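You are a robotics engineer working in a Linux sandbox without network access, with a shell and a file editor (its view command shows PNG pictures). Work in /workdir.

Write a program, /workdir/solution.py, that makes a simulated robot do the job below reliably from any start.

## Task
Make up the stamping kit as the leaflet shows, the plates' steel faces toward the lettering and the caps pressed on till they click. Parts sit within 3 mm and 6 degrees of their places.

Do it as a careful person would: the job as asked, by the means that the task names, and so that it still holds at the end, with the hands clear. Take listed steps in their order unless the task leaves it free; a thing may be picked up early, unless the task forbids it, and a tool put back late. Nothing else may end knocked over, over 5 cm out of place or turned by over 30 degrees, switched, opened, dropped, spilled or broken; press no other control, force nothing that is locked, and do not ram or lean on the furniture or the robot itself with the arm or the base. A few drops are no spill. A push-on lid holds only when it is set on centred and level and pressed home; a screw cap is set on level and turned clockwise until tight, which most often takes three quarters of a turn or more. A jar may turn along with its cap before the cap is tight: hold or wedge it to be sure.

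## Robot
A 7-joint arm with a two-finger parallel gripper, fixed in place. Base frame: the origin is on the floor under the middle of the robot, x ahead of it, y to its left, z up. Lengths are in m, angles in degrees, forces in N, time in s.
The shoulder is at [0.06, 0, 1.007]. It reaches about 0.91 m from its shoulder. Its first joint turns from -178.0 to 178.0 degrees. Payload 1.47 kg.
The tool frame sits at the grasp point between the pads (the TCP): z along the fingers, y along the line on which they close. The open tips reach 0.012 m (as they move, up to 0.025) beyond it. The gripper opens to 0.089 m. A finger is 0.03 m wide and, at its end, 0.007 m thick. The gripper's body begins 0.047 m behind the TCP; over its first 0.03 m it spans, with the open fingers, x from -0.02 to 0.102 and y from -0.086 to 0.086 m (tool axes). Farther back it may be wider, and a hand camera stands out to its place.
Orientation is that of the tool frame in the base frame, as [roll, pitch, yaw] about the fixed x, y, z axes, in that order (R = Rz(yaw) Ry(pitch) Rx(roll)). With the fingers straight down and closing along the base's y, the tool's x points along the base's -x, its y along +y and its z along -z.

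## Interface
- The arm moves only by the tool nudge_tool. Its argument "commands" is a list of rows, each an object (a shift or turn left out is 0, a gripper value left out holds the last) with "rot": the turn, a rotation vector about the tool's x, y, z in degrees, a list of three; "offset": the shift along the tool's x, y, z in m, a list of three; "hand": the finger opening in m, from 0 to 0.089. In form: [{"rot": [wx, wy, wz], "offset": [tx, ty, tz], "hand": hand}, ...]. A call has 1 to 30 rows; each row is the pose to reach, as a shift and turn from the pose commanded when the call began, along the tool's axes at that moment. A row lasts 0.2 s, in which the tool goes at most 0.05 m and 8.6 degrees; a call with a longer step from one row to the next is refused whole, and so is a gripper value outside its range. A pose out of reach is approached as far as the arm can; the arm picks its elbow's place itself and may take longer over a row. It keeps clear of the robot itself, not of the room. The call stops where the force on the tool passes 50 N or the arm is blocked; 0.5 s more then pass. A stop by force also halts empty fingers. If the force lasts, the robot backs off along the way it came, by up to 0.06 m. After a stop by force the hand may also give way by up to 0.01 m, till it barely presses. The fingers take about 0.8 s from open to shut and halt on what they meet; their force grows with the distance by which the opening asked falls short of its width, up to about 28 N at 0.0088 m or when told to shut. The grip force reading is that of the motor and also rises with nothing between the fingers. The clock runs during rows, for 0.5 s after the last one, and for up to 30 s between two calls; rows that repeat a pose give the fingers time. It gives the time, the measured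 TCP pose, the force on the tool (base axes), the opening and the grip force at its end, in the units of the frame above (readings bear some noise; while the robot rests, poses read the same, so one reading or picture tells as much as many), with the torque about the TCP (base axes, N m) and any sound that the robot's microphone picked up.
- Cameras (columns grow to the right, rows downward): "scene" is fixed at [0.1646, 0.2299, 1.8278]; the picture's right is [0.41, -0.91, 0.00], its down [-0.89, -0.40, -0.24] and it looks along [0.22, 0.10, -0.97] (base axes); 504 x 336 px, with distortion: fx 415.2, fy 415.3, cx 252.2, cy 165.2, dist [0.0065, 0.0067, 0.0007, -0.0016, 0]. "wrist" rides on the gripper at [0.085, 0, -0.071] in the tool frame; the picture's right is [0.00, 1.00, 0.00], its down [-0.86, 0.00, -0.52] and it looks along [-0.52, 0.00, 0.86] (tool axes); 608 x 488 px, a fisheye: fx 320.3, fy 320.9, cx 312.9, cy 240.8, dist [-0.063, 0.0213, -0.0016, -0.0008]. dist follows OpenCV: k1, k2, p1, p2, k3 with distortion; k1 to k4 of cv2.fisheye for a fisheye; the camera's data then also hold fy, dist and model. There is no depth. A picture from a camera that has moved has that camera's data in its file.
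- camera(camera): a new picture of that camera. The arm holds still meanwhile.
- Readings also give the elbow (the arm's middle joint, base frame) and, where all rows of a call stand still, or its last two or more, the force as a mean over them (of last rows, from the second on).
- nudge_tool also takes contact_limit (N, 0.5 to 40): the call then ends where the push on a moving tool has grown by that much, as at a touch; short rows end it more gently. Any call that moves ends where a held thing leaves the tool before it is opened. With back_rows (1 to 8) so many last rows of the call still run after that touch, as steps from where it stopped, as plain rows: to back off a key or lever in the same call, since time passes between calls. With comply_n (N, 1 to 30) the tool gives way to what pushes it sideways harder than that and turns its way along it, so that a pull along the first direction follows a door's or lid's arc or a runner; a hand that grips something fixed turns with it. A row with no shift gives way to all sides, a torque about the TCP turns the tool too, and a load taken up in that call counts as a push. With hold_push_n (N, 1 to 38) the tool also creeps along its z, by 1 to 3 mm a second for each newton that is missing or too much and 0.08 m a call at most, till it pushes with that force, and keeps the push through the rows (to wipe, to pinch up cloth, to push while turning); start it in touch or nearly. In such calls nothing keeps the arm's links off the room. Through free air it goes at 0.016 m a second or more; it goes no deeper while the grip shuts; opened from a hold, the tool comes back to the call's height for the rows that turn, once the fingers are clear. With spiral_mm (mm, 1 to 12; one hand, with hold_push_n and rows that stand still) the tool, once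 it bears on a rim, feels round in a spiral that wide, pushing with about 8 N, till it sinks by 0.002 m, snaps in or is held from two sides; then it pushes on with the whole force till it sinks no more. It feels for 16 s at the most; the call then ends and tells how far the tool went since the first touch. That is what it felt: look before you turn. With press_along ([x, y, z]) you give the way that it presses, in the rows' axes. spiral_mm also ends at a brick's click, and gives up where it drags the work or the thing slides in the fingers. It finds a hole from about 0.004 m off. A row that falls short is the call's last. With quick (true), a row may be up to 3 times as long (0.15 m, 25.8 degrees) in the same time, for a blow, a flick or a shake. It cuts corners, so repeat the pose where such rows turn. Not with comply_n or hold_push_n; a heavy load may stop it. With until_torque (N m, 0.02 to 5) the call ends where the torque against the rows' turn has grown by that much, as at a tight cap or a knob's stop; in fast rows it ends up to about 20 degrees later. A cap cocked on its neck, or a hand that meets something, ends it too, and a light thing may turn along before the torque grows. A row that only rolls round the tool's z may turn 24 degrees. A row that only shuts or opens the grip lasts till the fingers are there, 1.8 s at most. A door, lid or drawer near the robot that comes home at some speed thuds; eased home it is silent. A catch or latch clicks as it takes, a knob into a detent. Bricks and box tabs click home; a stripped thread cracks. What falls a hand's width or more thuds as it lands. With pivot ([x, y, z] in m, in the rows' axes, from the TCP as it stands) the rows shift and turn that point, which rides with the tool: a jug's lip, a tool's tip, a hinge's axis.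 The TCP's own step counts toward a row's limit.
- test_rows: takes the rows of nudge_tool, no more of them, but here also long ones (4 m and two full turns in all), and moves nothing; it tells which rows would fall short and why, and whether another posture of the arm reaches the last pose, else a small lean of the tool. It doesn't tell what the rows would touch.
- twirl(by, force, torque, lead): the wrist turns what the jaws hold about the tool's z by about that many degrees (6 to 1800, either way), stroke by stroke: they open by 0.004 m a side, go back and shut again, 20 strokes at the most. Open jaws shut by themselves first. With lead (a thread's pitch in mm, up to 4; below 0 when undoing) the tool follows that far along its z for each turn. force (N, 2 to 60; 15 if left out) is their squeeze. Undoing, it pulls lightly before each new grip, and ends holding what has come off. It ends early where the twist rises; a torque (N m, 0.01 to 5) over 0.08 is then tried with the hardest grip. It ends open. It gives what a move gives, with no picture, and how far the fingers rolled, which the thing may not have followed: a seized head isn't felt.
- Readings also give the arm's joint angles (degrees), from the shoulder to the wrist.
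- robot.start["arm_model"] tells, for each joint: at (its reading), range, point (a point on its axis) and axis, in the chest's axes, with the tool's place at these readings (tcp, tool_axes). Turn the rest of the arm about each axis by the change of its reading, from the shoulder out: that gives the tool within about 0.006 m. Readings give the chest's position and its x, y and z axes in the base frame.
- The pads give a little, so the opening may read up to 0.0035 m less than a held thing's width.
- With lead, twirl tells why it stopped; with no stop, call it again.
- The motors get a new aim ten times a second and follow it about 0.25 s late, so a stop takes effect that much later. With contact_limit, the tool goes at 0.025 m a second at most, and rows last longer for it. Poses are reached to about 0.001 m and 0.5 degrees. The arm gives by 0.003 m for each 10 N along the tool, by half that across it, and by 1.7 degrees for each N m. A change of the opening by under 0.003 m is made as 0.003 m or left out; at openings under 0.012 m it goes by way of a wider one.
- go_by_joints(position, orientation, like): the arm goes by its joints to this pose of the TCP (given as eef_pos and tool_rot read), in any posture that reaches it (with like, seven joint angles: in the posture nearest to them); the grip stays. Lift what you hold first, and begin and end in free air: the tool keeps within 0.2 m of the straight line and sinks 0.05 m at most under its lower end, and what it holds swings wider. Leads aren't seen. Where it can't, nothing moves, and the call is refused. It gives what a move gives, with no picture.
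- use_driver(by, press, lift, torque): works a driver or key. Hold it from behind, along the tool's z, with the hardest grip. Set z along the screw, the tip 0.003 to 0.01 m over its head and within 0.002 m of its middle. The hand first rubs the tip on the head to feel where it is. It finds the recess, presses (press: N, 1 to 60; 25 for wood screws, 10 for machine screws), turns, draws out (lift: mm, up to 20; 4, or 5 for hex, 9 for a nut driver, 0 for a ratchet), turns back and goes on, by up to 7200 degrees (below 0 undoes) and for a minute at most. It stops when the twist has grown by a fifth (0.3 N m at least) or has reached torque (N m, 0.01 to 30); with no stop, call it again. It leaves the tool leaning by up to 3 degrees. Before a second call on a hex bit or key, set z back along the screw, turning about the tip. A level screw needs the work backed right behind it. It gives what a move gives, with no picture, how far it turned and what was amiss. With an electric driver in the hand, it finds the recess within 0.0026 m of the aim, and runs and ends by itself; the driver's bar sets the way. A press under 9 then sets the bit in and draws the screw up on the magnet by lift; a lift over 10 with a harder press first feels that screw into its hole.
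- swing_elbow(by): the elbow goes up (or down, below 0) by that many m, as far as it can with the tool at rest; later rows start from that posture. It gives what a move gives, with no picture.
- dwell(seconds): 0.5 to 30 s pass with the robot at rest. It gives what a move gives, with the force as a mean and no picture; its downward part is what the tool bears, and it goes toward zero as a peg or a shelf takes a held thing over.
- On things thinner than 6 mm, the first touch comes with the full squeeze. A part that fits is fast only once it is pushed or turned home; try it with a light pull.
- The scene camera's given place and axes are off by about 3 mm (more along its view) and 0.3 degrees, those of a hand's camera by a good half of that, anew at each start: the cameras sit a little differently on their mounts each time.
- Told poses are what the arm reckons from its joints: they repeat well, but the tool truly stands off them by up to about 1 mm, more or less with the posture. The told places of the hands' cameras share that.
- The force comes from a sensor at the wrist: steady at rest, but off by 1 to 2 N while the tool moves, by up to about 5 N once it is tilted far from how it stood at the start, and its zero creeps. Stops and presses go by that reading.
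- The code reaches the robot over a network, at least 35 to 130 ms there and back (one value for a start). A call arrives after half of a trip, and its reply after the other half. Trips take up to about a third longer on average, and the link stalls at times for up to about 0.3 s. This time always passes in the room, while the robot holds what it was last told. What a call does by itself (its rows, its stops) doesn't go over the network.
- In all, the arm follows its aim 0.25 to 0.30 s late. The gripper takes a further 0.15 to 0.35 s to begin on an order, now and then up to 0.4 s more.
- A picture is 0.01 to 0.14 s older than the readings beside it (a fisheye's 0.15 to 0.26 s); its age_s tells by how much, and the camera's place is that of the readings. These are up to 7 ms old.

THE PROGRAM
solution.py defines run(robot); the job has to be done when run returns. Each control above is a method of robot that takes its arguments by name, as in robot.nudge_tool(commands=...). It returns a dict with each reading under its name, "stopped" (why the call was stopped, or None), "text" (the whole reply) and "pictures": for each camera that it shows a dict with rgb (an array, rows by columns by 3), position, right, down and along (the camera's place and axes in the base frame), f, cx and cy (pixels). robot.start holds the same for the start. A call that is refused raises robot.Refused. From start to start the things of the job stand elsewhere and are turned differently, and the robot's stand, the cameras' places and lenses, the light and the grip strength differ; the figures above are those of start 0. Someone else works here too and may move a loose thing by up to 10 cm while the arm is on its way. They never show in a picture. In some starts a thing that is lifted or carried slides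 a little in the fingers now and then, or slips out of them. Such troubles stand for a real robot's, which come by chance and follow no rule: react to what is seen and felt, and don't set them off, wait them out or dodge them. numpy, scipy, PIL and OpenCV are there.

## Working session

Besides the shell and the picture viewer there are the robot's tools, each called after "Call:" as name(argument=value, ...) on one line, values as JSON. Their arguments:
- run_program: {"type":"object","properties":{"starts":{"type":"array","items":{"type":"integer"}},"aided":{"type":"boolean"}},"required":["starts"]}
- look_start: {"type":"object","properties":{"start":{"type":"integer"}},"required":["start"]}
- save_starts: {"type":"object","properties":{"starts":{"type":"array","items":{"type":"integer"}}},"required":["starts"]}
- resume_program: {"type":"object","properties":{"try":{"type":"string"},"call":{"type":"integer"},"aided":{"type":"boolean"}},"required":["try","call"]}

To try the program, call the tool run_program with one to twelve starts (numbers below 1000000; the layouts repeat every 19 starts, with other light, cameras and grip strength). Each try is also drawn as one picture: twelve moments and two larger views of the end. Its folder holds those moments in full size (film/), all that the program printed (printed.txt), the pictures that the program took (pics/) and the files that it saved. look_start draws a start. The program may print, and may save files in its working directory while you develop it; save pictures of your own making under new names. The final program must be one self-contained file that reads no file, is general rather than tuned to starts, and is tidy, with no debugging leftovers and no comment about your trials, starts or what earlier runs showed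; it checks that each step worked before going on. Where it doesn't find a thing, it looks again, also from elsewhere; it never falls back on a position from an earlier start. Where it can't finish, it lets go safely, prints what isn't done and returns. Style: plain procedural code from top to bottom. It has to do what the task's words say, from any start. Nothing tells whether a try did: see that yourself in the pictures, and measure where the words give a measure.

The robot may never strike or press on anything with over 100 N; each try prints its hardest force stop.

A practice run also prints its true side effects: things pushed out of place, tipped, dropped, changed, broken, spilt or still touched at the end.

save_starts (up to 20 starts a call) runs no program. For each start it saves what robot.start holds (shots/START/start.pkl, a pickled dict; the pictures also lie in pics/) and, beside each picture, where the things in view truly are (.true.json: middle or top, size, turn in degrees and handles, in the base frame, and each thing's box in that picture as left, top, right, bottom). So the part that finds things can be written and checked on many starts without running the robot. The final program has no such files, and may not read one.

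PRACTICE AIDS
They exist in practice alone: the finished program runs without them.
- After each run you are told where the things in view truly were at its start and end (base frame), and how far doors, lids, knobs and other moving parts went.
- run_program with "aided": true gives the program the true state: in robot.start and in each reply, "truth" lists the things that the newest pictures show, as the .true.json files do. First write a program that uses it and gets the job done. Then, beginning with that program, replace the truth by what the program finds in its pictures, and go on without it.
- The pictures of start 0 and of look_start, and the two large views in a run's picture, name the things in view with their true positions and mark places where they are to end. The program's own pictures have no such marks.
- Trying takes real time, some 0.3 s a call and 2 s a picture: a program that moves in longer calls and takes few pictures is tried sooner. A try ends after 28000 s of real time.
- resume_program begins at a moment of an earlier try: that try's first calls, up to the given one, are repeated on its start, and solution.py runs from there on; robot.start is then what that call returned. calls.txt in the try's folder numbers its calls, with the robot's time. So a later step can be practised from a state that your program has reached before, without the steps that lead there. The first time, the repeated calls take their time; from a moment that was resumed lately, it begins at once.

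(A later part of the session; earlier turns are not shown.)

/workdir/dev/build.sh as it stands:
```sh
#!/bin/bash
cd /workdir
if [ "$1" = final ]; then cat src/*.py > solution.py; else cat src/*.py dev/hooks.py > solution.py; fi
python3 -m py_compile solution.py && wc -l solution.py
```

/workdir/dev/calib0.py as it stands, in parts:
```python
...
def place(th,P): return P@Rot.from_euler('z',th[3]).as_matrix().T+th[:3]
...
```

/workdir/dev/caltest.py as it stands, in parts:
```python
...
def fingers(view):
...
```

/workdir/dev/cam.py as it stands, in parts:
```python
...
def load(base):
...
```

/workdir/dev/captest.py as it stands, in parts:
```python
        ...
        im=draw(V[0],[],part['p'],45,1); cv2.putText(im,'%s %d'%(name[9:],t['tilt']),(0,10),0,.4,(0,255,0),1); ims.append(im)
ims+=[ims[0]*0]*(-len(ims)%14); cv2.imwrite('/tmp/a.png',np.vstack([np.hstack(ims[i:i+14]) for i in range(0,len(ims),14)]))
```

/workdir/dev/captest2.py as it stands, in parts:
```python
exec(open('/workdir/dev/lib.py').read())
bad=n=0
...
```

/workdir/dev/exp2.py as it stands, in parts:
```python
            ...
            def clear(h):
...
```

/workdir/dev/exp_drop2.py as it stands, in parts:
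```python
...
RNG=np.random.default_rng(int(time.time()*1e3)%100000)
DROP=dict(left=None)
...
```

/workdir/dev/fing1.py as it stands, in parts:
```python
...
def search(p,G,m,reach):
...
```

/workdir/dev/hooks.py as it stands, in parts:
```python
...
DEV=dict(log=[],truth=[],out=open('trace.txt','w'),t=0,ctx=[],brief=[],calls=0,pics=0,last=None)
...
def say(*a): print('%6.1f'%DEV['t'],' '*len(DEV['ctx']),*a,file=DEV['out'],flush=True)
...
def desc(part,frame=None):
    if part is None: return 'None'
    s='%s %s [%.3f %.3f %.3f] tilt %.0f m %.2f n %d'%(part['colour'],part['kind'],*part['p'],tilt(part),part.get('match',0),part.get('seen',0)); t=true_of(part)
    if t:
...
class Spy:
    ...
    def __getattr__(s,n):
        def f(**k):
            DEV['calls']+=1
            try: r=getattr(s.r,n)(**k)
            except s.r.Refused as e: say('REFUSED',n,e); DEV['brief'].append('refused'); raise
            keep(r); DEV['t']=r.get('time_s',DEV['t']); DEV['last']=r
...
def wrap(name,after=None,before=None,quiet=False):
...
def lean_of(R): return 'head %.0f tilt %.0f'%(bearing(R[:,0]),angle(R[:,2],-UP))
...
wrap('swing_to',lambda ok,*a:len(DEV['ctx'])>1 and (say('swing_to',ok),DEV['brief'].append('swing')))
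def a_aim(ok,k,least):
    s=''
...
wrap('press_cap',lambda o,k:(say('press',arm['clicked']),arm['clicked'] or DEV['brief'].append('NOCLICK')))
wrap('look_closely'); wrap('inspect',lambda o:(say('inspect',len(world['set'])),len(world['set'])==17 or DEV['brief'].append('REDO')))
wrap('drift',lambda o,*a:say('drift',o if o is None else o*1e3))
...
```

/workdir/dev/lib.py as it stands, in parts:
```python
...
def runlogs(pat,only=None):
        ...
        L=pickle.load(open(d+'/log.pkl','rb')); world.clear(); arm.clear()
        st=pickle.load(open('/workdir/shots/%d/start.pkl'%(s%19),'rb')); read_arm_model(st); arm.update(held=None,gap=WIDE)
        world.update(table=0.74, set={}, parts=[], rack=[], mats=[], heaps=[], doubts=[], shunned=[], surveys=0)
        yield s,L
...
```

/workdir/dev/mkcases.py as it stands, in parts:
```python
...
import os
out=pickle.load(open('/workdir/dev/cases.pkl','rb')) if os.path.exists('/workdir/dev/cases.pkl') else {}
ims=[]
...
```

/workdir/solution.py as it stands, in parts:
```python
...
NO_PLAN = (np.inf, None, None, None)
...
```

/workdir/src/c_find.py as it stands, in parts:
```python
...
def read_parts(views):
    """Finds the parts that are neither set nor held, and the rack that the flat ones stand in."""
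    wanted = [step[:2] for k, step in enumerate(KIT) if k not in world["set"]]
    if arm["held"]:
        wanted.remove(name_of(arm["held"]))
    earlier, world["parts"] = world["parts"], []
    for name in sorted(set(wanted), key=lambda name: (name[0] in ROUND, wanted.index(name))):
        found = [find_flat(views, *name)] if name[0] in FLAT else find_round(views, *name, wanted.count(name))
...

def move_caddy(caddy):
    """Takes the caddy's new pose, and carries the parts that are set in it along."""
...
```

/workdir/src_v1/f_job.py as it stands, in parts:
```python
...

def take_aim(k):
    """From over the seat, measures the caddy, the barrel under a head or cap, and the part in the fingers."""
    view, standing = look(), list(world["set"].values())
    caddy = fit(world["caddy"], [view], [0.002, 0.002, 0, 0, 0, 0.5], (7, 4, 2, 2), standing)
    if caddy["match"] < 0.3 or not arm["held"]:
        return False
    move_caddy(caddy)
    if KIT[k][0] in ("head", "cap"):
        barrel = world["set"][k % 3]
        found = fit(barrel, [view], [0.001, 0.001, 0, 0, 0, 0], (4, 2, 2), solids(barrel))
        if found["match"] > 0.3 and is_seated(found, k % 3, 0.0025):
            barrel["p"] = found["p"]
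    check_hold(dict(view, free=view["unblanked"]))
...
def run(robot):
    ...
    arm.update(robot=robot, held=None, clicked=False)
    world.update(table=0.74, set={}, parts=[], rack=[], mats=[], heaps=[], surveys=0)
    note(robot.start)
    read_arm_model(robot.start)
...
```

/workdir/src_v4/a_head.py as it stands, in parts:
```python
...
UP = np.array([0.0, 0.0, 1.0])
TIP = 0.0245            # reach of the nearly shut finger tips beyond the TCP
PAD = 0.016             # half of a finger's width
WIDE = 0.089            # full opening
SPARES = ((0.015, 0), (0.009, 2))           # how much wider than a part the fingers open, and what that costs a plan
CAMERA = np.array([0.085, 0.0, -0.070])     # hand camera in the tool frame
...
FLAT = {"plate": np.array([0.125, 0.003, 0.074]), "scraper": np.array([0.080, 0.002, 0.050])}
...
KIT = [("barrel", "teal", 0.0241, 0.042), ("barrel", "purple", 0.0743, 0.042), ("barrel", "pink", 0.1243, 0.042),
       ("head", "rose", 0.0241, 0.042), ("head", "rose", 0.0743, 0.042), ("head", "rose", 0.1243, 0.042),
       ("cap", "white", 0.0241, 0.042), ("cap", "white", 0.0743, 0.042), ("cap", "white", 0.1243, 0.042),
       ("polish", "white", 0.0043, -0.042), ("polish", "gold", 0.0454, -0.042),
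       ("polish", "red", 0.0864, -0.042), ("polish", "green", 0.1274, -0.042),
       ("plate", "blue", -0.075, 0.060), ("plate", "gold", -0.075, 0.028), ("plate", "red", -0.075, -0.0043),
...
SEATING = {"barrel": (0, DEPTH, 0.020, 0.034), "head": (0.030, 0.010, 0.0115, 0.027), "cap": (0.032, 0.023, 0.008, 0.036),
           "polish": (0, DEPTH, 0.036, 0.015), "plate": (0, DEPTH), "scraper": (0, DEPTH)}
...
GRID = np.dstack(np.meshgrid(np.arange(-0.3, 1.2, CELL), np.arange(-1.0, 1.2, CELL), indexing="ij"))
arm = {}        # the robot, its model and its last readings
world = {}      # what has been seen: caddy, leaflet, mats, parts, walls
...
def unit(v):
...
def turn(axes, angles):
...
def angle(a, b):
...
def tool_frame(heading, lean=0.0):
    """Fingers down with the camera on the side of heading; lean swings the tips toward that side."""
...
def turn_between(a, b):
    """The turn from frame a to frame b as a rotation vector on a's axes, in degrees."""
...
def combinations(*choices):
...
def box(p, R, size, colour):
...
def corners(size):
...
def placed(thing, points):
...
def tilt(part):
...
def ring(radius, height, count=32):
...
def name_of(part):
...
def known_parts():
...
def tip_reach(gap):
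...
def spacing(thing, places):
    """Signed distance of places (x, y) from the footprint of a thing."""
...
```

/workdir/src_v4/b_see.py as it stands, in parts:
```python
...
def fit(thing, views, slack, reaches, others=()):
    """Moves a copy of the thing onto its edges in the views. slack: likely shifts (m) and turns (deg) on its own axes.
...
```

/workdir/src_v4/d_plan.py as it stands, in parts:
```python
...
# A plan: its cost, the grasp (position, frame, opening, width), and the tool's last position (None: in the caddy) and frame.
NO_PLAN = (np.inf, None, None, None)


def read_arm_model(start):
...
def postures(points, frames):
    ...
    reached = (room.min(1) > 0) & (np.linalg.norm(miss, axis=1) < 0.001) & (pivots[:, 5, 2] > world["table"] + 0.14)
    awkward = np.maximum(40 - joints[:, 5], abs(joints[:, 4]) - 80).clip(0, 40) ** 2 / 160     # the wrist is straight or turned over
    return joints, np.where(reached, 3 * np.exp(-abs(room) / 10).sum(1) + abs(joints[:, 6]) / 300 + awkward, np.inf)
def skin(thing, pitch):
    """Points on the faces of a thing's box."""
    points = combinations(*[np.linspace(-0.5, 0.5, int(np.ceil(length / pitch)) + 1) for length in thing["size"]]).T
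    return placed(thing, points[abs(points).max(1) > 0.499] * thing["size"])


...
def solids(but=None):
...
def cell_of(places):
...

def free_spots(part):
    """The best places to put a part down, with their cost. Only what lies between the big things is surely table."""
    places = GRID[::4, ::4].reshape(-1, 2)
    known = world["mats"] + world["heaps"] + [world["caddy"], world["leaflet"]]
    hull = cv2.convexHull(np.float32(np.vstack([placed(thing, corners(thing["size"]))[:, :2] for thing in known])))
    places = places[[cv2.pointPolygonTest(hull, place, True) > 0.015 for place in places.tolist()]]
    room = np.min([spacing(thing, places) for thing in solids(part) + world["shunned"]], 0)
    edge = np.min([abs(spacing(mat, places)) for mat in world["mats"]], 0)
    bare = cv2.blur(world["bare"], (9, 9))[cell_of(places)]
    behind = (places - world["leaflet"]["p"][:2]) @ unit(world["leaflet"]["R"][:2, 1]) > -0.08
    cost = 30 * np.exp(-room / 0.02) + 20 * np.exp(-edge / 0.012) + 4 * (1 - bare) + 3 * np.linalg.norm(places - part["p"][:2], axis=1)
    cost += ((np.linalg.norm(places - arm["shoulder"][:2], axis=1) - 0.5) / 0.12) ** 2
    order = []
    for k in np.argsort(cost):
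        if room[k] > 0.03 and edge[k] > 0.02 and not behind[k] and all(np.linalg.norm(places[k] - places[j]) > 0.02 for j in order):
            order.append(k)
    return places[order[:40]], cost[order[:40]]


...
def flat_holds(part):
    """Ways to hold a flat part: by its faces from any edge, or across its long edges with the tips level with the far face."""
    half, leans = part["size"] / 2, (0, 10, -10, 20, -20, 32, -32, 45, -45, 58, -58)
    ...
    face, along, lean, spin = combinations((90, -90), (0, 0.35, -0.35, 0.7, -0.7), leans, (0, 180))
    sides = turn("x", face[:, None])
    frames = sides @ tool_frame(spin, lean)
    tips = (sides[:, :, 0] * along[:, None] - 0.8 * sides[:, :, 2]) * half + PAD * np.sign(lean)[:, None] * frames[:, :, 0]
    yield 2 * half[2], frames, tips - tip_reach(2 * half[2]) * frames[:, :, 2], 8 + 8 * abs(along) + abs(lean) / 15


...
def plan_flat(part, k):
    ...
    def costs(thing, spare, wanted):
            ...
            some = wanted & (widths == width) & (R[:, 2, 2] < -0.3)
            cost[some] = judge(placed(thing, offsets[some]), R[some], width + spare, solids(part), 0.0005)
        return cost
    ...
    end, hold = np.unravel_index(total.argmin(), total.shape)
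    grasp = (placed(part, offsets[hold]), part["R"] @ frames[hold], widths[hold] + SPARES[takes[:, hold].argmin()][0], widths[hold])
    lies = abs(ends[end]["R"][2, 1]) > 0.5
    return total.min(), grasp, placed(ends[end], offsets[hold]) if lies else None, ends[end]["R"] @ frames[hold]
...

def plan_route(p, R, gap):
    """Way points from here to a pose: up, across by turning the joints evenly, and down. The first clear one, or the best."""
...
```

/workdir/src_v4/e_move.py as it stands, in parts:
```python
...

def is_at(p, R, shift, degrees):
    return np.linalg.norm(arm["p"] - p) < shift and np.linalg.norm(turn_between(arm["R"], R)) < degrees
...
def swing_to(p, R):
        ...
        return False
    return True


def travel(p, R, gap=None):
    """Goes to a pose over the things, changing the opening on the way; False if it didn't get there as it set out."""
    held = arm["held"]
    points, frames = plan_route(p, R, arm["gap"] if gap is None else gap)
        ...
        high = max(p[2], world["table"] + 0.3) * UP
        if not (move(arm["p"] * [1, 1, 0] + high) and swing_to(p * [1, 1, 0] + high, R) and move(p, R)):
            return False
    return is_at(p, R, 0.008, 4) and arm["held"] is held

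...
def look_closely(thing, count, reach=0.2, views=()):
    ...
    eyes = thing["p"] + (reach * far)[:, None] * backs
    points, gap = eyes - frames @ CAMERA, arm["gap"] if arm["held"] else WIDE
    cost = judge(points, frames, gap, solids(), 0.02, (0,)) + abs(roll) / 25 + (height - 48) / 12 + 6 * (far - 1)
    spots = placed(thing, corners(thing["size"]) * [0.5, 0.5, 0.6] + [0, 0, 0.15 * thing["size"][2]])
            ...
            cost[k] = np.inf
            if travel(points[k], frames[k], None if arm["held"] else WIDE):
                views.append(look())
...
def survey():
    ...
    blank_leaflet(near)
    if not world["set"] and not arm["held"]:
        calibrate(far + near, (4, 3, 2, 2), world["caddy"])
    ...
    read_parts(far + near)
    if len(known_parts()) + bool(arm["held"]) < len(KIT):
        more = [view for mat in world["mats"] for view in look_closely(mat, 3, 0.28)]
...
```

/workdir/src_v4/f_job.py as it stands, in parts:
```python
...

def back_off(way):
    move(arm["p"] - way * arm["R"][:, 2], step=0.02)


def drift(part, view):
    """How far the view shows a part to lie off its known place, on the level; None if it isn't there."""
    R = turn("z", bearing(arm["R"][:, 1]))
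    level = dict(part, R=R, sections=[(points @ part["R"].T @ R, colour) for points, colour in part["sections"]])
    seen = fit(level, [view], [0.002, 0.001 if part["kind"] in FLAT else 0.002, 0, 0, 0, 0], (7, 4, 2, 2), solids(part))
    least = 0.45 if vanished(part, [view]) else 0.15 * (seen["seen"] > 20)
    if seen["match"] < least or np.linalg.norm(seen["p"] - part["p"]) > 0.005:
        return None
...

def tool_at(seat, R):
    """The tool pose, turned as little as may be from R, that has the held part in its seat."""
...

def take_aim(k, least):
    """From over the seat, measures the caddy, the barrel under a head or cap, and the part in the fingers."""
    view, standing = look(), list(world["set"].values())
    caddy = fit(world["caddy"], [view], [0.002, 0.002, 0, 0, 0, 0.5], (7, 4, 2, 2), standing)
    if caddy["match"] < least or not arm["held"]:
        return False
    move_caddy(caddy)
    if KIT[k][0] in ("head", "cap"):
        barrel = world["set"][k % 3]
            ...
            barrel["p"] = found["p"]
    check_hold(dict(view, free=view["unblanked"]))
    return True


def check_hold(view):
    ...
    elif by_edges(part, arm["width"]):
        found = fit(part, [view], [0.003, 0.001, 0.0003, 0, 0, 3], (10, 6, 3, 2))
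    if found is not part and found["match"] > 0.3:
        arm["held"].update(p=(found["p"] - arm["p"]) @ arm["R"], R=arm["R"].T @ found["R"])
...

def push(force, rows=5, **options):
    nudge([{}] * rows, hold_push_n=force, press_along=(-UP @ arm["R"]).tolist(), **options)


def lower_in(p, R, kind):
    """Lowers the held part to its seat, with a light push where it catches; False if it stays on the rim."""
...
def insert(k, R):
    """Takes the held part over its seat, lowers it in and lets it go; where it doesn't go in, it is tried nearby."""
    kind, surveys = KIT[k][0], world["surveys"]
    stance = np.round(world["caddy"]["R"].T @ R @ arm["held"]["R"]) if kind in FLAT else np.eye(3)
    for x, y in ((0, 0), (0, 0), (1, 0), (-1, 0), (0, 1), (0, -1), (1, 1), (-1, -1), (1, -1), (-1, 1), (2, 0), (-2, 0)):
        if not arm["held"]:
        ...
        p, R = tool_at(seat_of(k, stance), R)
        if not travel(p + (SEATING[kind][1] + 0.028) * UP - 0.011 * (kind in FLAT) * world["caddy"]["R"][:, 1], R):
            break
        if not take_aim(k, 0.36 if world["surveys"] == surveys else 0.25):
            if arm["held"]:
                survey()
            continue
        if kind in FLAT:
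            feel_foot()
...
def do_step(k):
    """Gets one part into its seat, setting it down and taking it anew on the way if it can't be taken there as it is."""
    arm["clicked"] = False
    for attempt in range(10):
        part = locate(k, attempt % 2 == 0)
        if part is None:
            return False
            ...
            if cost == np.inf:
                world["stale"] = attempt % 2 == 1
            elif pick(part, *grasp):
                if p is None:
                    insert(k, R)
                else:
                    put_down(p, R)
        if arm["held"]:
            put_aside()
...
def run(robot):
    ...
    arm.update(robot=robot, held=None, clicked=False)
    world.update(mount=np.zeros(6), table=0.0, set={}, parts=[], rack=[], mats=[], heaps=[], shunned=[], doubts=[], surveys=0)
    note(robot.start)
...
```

```bash
cd /workdir && cat > dev/ed.py <<'E'
def sub(f,a,b,n=1):
    f='/workdir/'+f
    s=open(f).read(); assert s.count(a)==n,(f,a,s.count(a)); open(f,'w').write(s.replace(a,b))
E
python3 - <<'E'
exec(open('/workdir/dev/ed.py').read())
f='src/d_plan.py'
sub(f,'''    """Points on the faces of a thing's box."""
    points = combinations(*[np.linspace(-0.5, 0.5, int(np.ceil(length / pitch)) + 1) for length in thing["size"]]).T
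    return placed(thing, points[abs(points).max(1) > 0.499] * thing["size"])
''','''    """Points on the faces of a thing's box, in slanted rows so that no thin plate fits between them."""
    steps = np.maximum(np.ceil(thing["size"] / pitch), 2).astype(int)
    points = combinations(*[np.linspace(-0.5, 0.5, count + 1) for count in steps]).T
    inner = abs(points) < 0.499
    points += 2 * inner * (np.sum(inner * points, 1, keepdims=True) - points) / steps
    return placed(thing, points[~inner.all(1)] * thing["size"])
''')
sub(f,'''    awkward = np''','''    for missed_p, missed_R in world["missed"]:
        reached &= (np.linalg.norm(points - missed_p, axis=1) > 0.06) | (np.linalg.norm(turn_between(missed_R, frames), axis=1) > 15)
    awkward = np''')
sub(f,'''def free_spots(part):
    """The best places to put a part down, with their cost. Only what lies between the big things is surely table."""
    places = GRID[::4, ::4].reshape(-1, 2)
    known = world["mats"] + world["heaps"] + [world["caddy"], world["leaflet"]]
    hull = cv2.convexHull(np.float32(np.vstack([placed(thing, corners(thing["size"]))[:, :2] for thing in known])))
    places = places[[cv2.pointPolygonTest(hull, place, True) > 0.015 for place in places.tolist()]]
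    room = np.min([spacing(thing, places) for thing in solids(part) + world["shunned"]], 0)
    edge = np.min([abs(spacing(mat, places)) for mat in world["mats"]], 0)
    bare = cv2.blur(world["bare"], (9, 9))[cell_of(places)]
    behind = (places - world["leaflet"]["p"][:2]) @ unit(world["leaflet"]["R"][:2, 1]) > -0.08
    cost = 30 * np.exp(-room / 0.02) + 20 * np.exp(-edge / 0.012) + 4 * (1 - bare) + 3 * np.linalg.norm(places - part["p"][:2], axis=1)
    cost += ((np.linalg.norm(places - arm["shoulder"][:2], axis=1) - 0.5) / 0.12) ** 2
    order = []
    for k in np.argsort(cost):
        if room[k] > 0.03 and edge[k] > 0.02 and not behind[k] and all(np.linalg.norm(places[k] - places[j]) > 0.02 for j in order):
            order.append(k)
    return places[order[:40]], cost[order[:40]]
''','''def spot_costs(part, places):
    """What speaks against leaving a part at places (x, y). Only what lies between the big things is surely table."""
    known = world["mats"] + world["heaps"] + [world["caddy"], world["leaflet"]]
    hull = cv2.convexHull(np.float32(np.vstack([placed(thing, corners(thing["size"]))[:, :2] for thing in known])))
    inside = np.array([cv2.pointPolygonTest(hull, place, True) > 0.015 for place in places.tolist()])
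    behind = (places - world["leaflet"]["p"][:2]) @ unit(world["leaflet"]["R"][:2, 1]) > -0.08
    room = np.min([spacing(thing, places) for thing in solids(part) + world["shunned"]], 0) - 0.03 * (part["kind"] in FLAT)
    edge = np.min([abs(spacing(mat, places)) for mat in world["mats"]], 0)
    cost = 30 * np.exp(-room / 0.02) + 20 * np.exp(-edge / 0.012) + 4 * (1 - cv2.blur(world["bare"], (9, 9))[cell_of(places)])
    cost += 3 * np.linalg.norm(places - part["p"][:2], axis=1) + ((np.linalg.norm(places - arm["shoulder"][:2], axis=1) - 0.5) / 0.12) ** 2
    return np.where(inside & ~behind, cost + CRAMPED * ((room < 0.03) | (edge < 0.02)), np.inf)


def free_spots(part):
    """The best places to put a part down, with their cost."""
    places, order = GRID[::4, ::4].reshape(-1, 2), []
    cost = spot_costs(part, places)
    for k in np.argsort(cost):
        if len(order) < 40 and cost[k] < CRAMPED and all(np.linalg.norm(places[k] - places[j]) > 0.02 for j in order):
            order.append(k)
    return places[order], cost[order]
''')
sub(f,'''NO_PLAN = (np.inf, None, None, None)
''','''NO_PLAN = (np.inf, None, None, None)
CRAMPED = 100           # the cost of a spot that is too narrow to put a part down on
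''')
sub(f,'''or across its long edges with''','''or across two edges with''')
sub(f,'''    sides = turn("x", face[:, None])
    frames = sides @ tool_frame(spin, lean)
    tips = (sides[:, :, 0] * along[:, None] - 0.8 * sides[:, :, 2]) * half + PAD * np.sign(lean)[:, None] * frames[:, :, 0]
    yield 2 * half[2], frames, tips - tip_reach(2 * half[2]) * frames[:, :, 2], 8 + 8 * abs(along) + abs(lean) / 15
''','''    for width, sides in ((2 * half[2], turn("x", face[:, None])), (2 * half[0], turn("y", 90) @ turn("x", face[:, None]))):
        if width < WIDE:
            frames = sides @ tool_frame(spin, lean)
            tips = (sides[:, :, 0] * along[:, None] - 0.8 * sides[:, :, 2]) * half + PAD * np.sign(lean)[:, None] * frames[:, :, 0]
            yield width, frames, tips - tip_reach(width) * frames[:, :, 2], 8 + 8 * abs(along) + abs(lean) / 15
''')
sub(f,'''R[some], width + spare, solids(part), 0.0005)''','''R[some], min(width + spare, WIDE), solids(part), 0.0005)''')
sub(f,'''    grasp = (placed(part, offsets[hold]), part["R"] @ frames[hold], widths[hold] + SPARES[takes[:, hold].argmin()][0], widths[hold])
''','''    opening = min(widths[hold] + SPARES[takes[:, hold].argmin()][0], WIDE)
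    grasp = (placed(part, offsets[hold]), part["R"] @ frames[hold], opening, widths[hold])
''')
sub(f,'''def plan_route(p, R, gap):''','''def plan_drag(part):
    """For a part that can't be gripped as it lies: the cost, the tool pose that presses on it, and its way into the open."""
    along, across, heading, lean = combinations((0, 0.3, -0.3), (0, 0.3, -0.3), range(0, 360, 30), (0, 20, -20))
    spots = placed(part, np.c_[along, 0 * along, across] * part["size"] * (part["kind"] in FLAT))
    frames, things = tool_frame(heading, lean), solids(part)
    points = spots + (0.006 + min(part["size"] / 2 / (abs(part["R"][2]) + 1e-9))) * UP - TIP * frames[:, :, 2]
    k = np.argmin(judge(points, frames, 0, things) + 10 * np.hypot(along, across) + abs(lean) / 5)
    ways = np.vstack([ring(far, 0) for far in np.linspace(0, 0.16, 9)])
    sweep = points[k] + ways, np.tile(frames[k], (len(ways), 1, 1))
    gaps = clearances(*sweep, (skin(part, 0.008) - points[k]) @ frames[k], things)
    cost = judge(*sweep, 0, things, backs=(0,)) + 10 * ((np.minimum(gaps[0], 0.003) - gaps).max(1).clip(0) / 0.001) ** 2
    cost = np.maximum.accumulate(cost.reshape(9, -1)).ravel() + spot_costs(part, (part["p"] + ways)[:, :2]) + 1000 * ~ways.any(1)
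    return cost.min(), points[k], frames[k], ways[cost.argmin()]


def plan_route(p, R, gap):''')
f='src/e_move.py'
sub(f,'''        if not (move(arm["p"] * [1, 1, 0] + high) and swing_to(p * [1, 1, 0] + high, R) and move(p, R)):
            return False
''','''        if move(arm["p"] * [1, 1, 0] + high) and swing_to(p * [1, 1, 0] + high, R):
            move(p, R)
        if not is_at(p, R, 0.008, 4) and arm["held"] is held:
            world["missed"].append((p, R))
''')
sub(f,'''    points, gap = eyes - frames @ CAMERA, arm["gap"] if arm["held"] else WIDE
    cost = judge(points, frames, gap, solids(), 0.02, (0,))''','''    points = eyes - frames @ CAMERA
    cost = judge(points, frames, WIDE, solids(), 0.02, (0,))''')
sub(f,'''None if arm["held"] else WIDE''','WIDE',2)
sub(f,'''if not world["set"] and not arm["held"]:''','''if not world["set"]:''')
sub(f,'''len(known_parts()) + bool(arm["held"]) < len(KIT)''','''len(known_parts()) < len(KIT)''')
f='src/c_find.py'
sub(f,'''    if arm["held"]:
        wanted.remove(name_of(arm["held"]))
''','')
sub(f,'that are neither set nor held,','that are not yet set,')
f='src/f_job.py'
sub(f,'''def take_aim(k, least):
    """From over the seat, measures the caddy, the barrel under a head or cap, and the part in the fingers."""
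    view, standing = look(), list(world["set"].values())
    caddy = fit(world["caddy"], [view], [0.002, 0.002, 0, 0, 0, 0.5], (7, 4, 2, 2), standing)
    if caddy["match"] < least or not arm["held"]:
        return False
    move_caddy(caddy)
''','''def take_aim(k):
    """From over the seat, measures the caddy, the barrel under a head or cap, and the part in the fingers.

    Once in a step it fails where the caddy should be in plain view and isn't seen at its place."""
    view = look()
    caddy = fit(world["caddy"], [view], [0.002, 0.002, 0, 0, 0, 0.5], (7, 4, 2, 2), world["set"].values())
    if caddy["match"] > 0.36:
        move_caddy(caddy)
    elif k not in world["unsure"] and angle(arm["R"][:, 2], -UP) < 30:
        world["unsure"].append(k)
        return False
''')
sub(f,'''    check_hold(dict(view, free=view["unblanked"]))
    return True
''','''    if arm["held"]:
        check_hold(dict(view, free=view["unblanked"]))
    return bool(arm["held"])
''')
sub(f,'''        found = fit(part, [view], [0.003, 0.001, 0.0003, 0, 0, 3], (10, 6, 3, 2))
''','''        closing = abs(arm["R"][:, 1] @ part["R"])
        found = fit(part, [view], np.r_[[0.003, 0.001, 0.003] * (1 - 0.9 * closing), 3 * closing], (10, 6, 3, 2))
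''')
sub(f,'''    kind, surveys = KIT[k][0], world["surveys"]
''','''    kind = KIT[k][0]
''')
sub(f,'''(0, 1), (0, -1), (1, 1), (-1, -1), (1, -1), (-1, 1), (2, 0), (-2, 0)):''','''(0, 1), (0, -1)):''')
sub(f,'''        if not travel(p + (SEATING[kind][1] + 0.028) * UP - 0.011 * (kind in FLAT) * world["caddy"]["R"][:, 1], R):
            break
        if not take_aim(k, 0.36 if world["surveys"] == surveys else 0.25):
            if arm["held"]:
                survey()
            continue
''','''        over = p + (SEATING[kind][1] + 0.028) * UP - 0.011 * (kind in FLAT) * world["caddy"]["R"][:, 1]
        if not travel(over, R) or not take_aim(k):
            break
''')
sub(f,'''                return True
    return False


def confirm''','''                return True
    world["stale"] = True
    return False


def confirm''')
sub(f,'''def tool_at(seat, R):''','''def drag(part):
    """Presses on a part with the shut finger tips and draws it into the open."""
    cost, p, R, way = plan_drag(part)
    if cost < np.inf and travel(p + 0.02 * UP, R, 0):
        if not move(p - 0.015 * UP, R, step=0.004, contact_limit=3):
            push(5, int(np.linalg.norm(way) / 0.006), way)
            part["p"] = part["p"] + way
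        move(arm["p"] + 0.04 * UP, step=0.01)


def tool_at(seat, R):''')
sub(f,'''def push(force, rows=5, **options):
    nudge([{}] * rows, hold_push_n=force, press_along=(-UP @ arm["R"]).tolist(), **options)


''','')
sub(f,'''def back_off(way):
    move(arm["p"] - way * arm["R"][:, 2], step=0.02)


''','')
sub('src/e_move.py','''def is_at(p, R, shift''','''def back_off(way):
    move(arm["p"] - way * arm["R"][:, 2], step=0.02)


def push(force, count=5, way=np.zeros(3)):
    """Presses downward with that force for that many rows, while going along the way."""
    rows = [{"offset": (share * way @ arm["R"]).tolist()} for share in np.linspace(0, 1, count)]
    nudge(rows, hold_push_n=force, press_along=(-UP @ arm["R"]).tolist())


def is_at(p, R, shift''')
sub(f,'''    arm["clicked"] = False
    for attempt in range(10):
        part = locate(k, attempt % 2 == 0)
        if part is None:''','''    arm["clicked"], setbacks = False, 0
    for attempt in range(12):
        part = locate(k, attempt % 2 == 0) if setbacks < 5 else None
        if part is None:''')
sub(f,'''                world["stale"] = attempt % 2 == 1
            elif pick(part, *grasp):
                if p is None:
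                    insert(k, R)
                else:
                    put_down(p, R)
''','''                setbacks += 1
                if part["tries"] > 1:
                    drag(part)
            elif pick(part, *grasp):
                if p is None:
                    setbacks += not insert(k, R)
                else:
                    put_down(p, R)
''')
sub(f,'''heaps=[], shunned=[], doubts=[], surveys=0)''','''heaps=[], surveys=0)
    world.update(shunned=[], missed=[], doubts=[], unsure=[])       # spots, poses, sightings and steps that went amiss''')
sub('dev/hooks.py','def a_aim(ok,k,least):','def a_aim(ok,k):')
sub('dev/hooks.py',"wrap('look_closely');","""wrap('plan_drag',lambda o,part:(say('drag %.0f'%o[0],lean_of(o[2]),o[3]*1e3),DEV['brief'].append('DRAG')))
wrap('look_closely');""")
sub('dev/hooks.py',"            DEV['calls']+=1\n","            DEV['calls']+=1\n            if DEV['t']>DEV.get('cap',4500): raise SystemError('time cap')\n")
sub('dev/lib.py',"doubts=[], shunned=[]","doubts=[], missed=[], unsure=[], shunned=[]")
E
cat > dev/dragtest.py <<'E'
exec(open('/workdir/dev/lib.py').read())
import re
ims=[]
for name,(s,nm,W) in pickle.load(open('/workdir/dev/cases.pkl','rb')).items():
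    if not re.search(sys.argv[1],name): continue
    world.clear(); arm.clear(); read_arm_model(pickle.load(open('/workdir/shots/%d/start.pkl'%(s%19),'rb'))); arm.update(held=None,gap=WIDE); world.update(W); world['missed']=[]
    part=[p for p in world['parts'] if name_of(p)==nm][0]; k=[i for i,x in enumerate(KIT) if x[:2]==nm][0]
    t0=time.time(); o=plan_flat(part,k); t1=time.time(); d=plan_drag(part); t2=time.time()
    print(name,nm,'tilt %.0f'%tilt(part),'z %.3f'%(part['p'][2]-world['table']),'plan %.1f w %.3f'%(o[0],o[1][3]),'drag %.0f'%d[0],d[3],'%.0fs %.0fs'%(t1-t0,t2-t1))
    if o[0]==np.inf:
        im=np.full((360,360,3),255,np.uint8); px=lambda P:np.int32(180+(P[...,:2]-part['p'][:2])[...,::-1]*-600)
        for t,c in [(m,(220,150,170)) for m in world['mats']]+[(t,(90,90,90)) for t in solids(part)]+[(part,(0,0,255)),(dict(part,p=part['p']+d[3]),(0,160,0))]:
            cv2.polylines(im,[cv2.convexHull(px(placed(t,corners(t['size']))))],True,c,1)
        cv2.circle(im,tuple(px(d[1]+TIP*d[2][:,2]).tolist()),4,(0,0,0),-1); cv2.putText(im,name[9:],(5,15),0,.5,(0,0,0),1); ims.append(im)
ims+=[ims[0]*0]*(-len(ims)%4); cv2.imwrite('/tmp/a.png',np.vstack([np.hstack(ims[i:i+4]) for i in range(0,len(ims),4)]))
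E
python3 dev/dragtest.py .
```

```text
021_start110 ('scraper', 'orange') tilt 89 z 0.024 plan 45.4 w 0.080 drag 10 [-0.13  0.09  0.  ] 6s 1s
021_start112 ('plate', 'red') tilt 91 z 0.024 plan 89.2 w 0.074 drag 32 [-0.1 -0.1  0. ] 4s 1s
021_start113 ('plate', 'blue') tilt 69 z 0.037 plan 29.1 w 0.003 drag 108 [-0.07 -0.1   0.  ] 1s 1s
023_start114#10 ('plate', 'blue') tilt 89 z 0.002 plan 105.8 w 0.074 drag 5 [-0.07 -0.07  0.  ] 3s 1s
023_start114#11 ('plate', 'gold') tilt 92 z 0.003 plan 86.2 w 0.074 drag 129 [-0.02 -0.01  0.  ] 3s 1s
023_start114#18 ('scraper', 'orange') tilt 71 z 0.017 plan 28.8 w 0.080 drag 5 [ 0.06 -0.15  0.  ] 1s 1s
023_start115#5 ('plate', 'blue') tilt 77 z 0.027 plan 59.9 w 0.074 drag 3 [ 0.05 -0.13  0.  ] 3s 1s
023_start115#7 ('plate', 'red') tilt 89 z 0.024 plan 82.4 w 0.074 drag 6 [-0.   -0.14  0.  ] 3s 1s
023_start115#14 ('plate', 'red') tilt 90 z 0.010 plan 63.7 w 0.074 drag 3 [-0.06 -0.06  0.  ] 3s 1s
023_start115#18 ('plate', 'red') tilt 90 z 0.010 plan 62.1 w 0.074 drag 3 [0.07 0.07 0.  ] 4s 1s
023_start115#20 ('plate', 'red') tilt 89 z 0.010 plan 62.2 w 0.074 drag 4 [-0.07 -0.04  0.  ] 3s 1s
023_start115#21 ('plate', 'red') tilt 89 z 0.021 plan 64.0 w 0.074 drag 2 [-0.04 -0.09  0.  ] 3s 1s
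023_start115#26 ('plate', 'red') tilt 87 z 0.020 plan 67.6 w 0.074 drag 10 [-0.04 -0.07  0.  ] 3s 1s
023_start118#3 ('scraper', 'orange') tilt 92 z 0.032 plan 76.6 w 0.080 drag 9 [-0.15  0.06  0.  ] 9s 1s
023_start119#8 ('plate', 'red') tilt 69 z 0.018 plan inf w 0.003 drag 140 [-0.11 -0.11  0.  ] 3s 1s
```

```bash
cd /workdir && cat dev/exp_drop.py; rm -f runs/023_*/log.pkl runs/021_*/log.pkl; du -sh runs
```

```text
# ---- experiment: drop a flat on its way
RNG=np.random.default_rng(int(time.time()*1e3)%100000)
DROP=dict(step=int(RNG.choice([13,14,15,16])),rows=int(RNG.integers(2,9)),armed=False,done=False)
ONLY=list(range(13,DROP['step']+1))
real_step=do_step
def do_step(k):
    DROP['armed']=k==DROP['step']
    return real_step(k) if k in ONLY else True
real_nudge=nudge
def nudge(rows,**o):
    if DROP['armed'] and not DROP['done'] and arm['held'] and 'insert' in DEV['ctx'] and len(rows)>DROP['rows']:
        DROP['done']=True; n=DROP['rows']
        rows=rows[:n-1]+[dict(r,hand=0.012) for r in rows[n-1:n+2]]
        real_nudge(rows); say('DROPPED',DROP,arm['p']*1e3); real_nudge([{'hand':0.0}]); real_nudge([{}]*10); arm['stopped']='dropped'
        if STOP_AFTER_DROP:
            survey(); name=KIT[DROP['step']][:2]
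            t=[t for t in DEV['truth'] if kc(t)==name][0]; print(name,DROP['rows'],t['centre'],t['tilt'],t['yaw'])
            look_closely(block(t['centre'],np.eye(3),[.05,.05,.02]),3,.22)
            raise SystemError('end')
        return
    real_nudge(rows,**o)
STOP_AFTER_DROP=True
7.4G	runs
```

View /tmp/a.png

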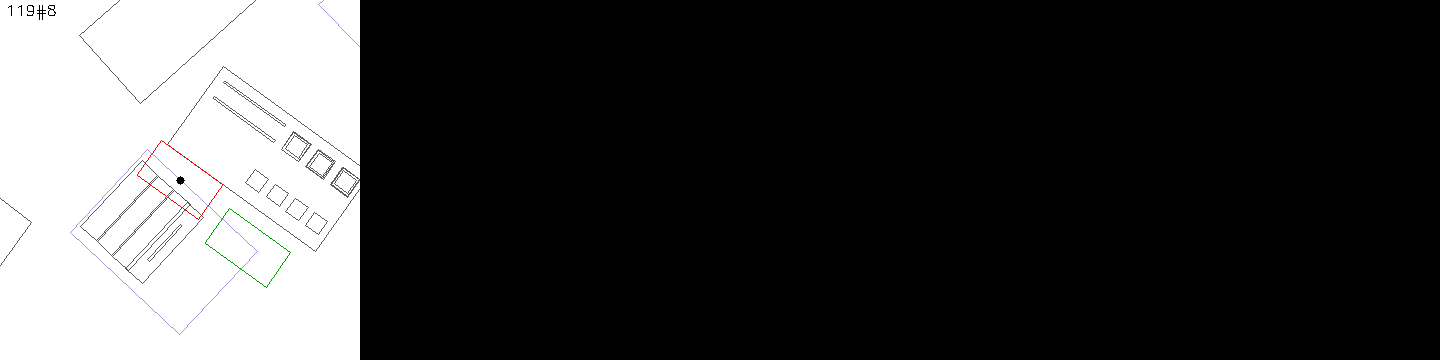

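```bash
cd /workdir && cat > dev/exp_drop3.py <<'E'

# ---- experiment: flats only, let fall on their way; a lying one is dragged once
ONLY=[13,14,15,16]; DEV['cap']=2200
PFLAT=.45
step2=real_step
def real_step(k):
    global PFLAT
    PFLAT=1 if k==15 else .4
    return step2(k) if k in ONLY else True
real_plan=plan_flat
def plan_flat(part,k):
    o=real_plan(part,k)
    if tilt(part)>55 and abs(part['R'][2,1])>.7 and ('drag',k) not in DROP and RNG.random()<.6:
        DROP['drag',k]=1; part['tries']=2; return NO_PLAN
    return o
E
dev/build.sh && cat dev/exp_drop2.py dev/exp_drop3.py >> solution.py
```

```text
1719 solution.py
```

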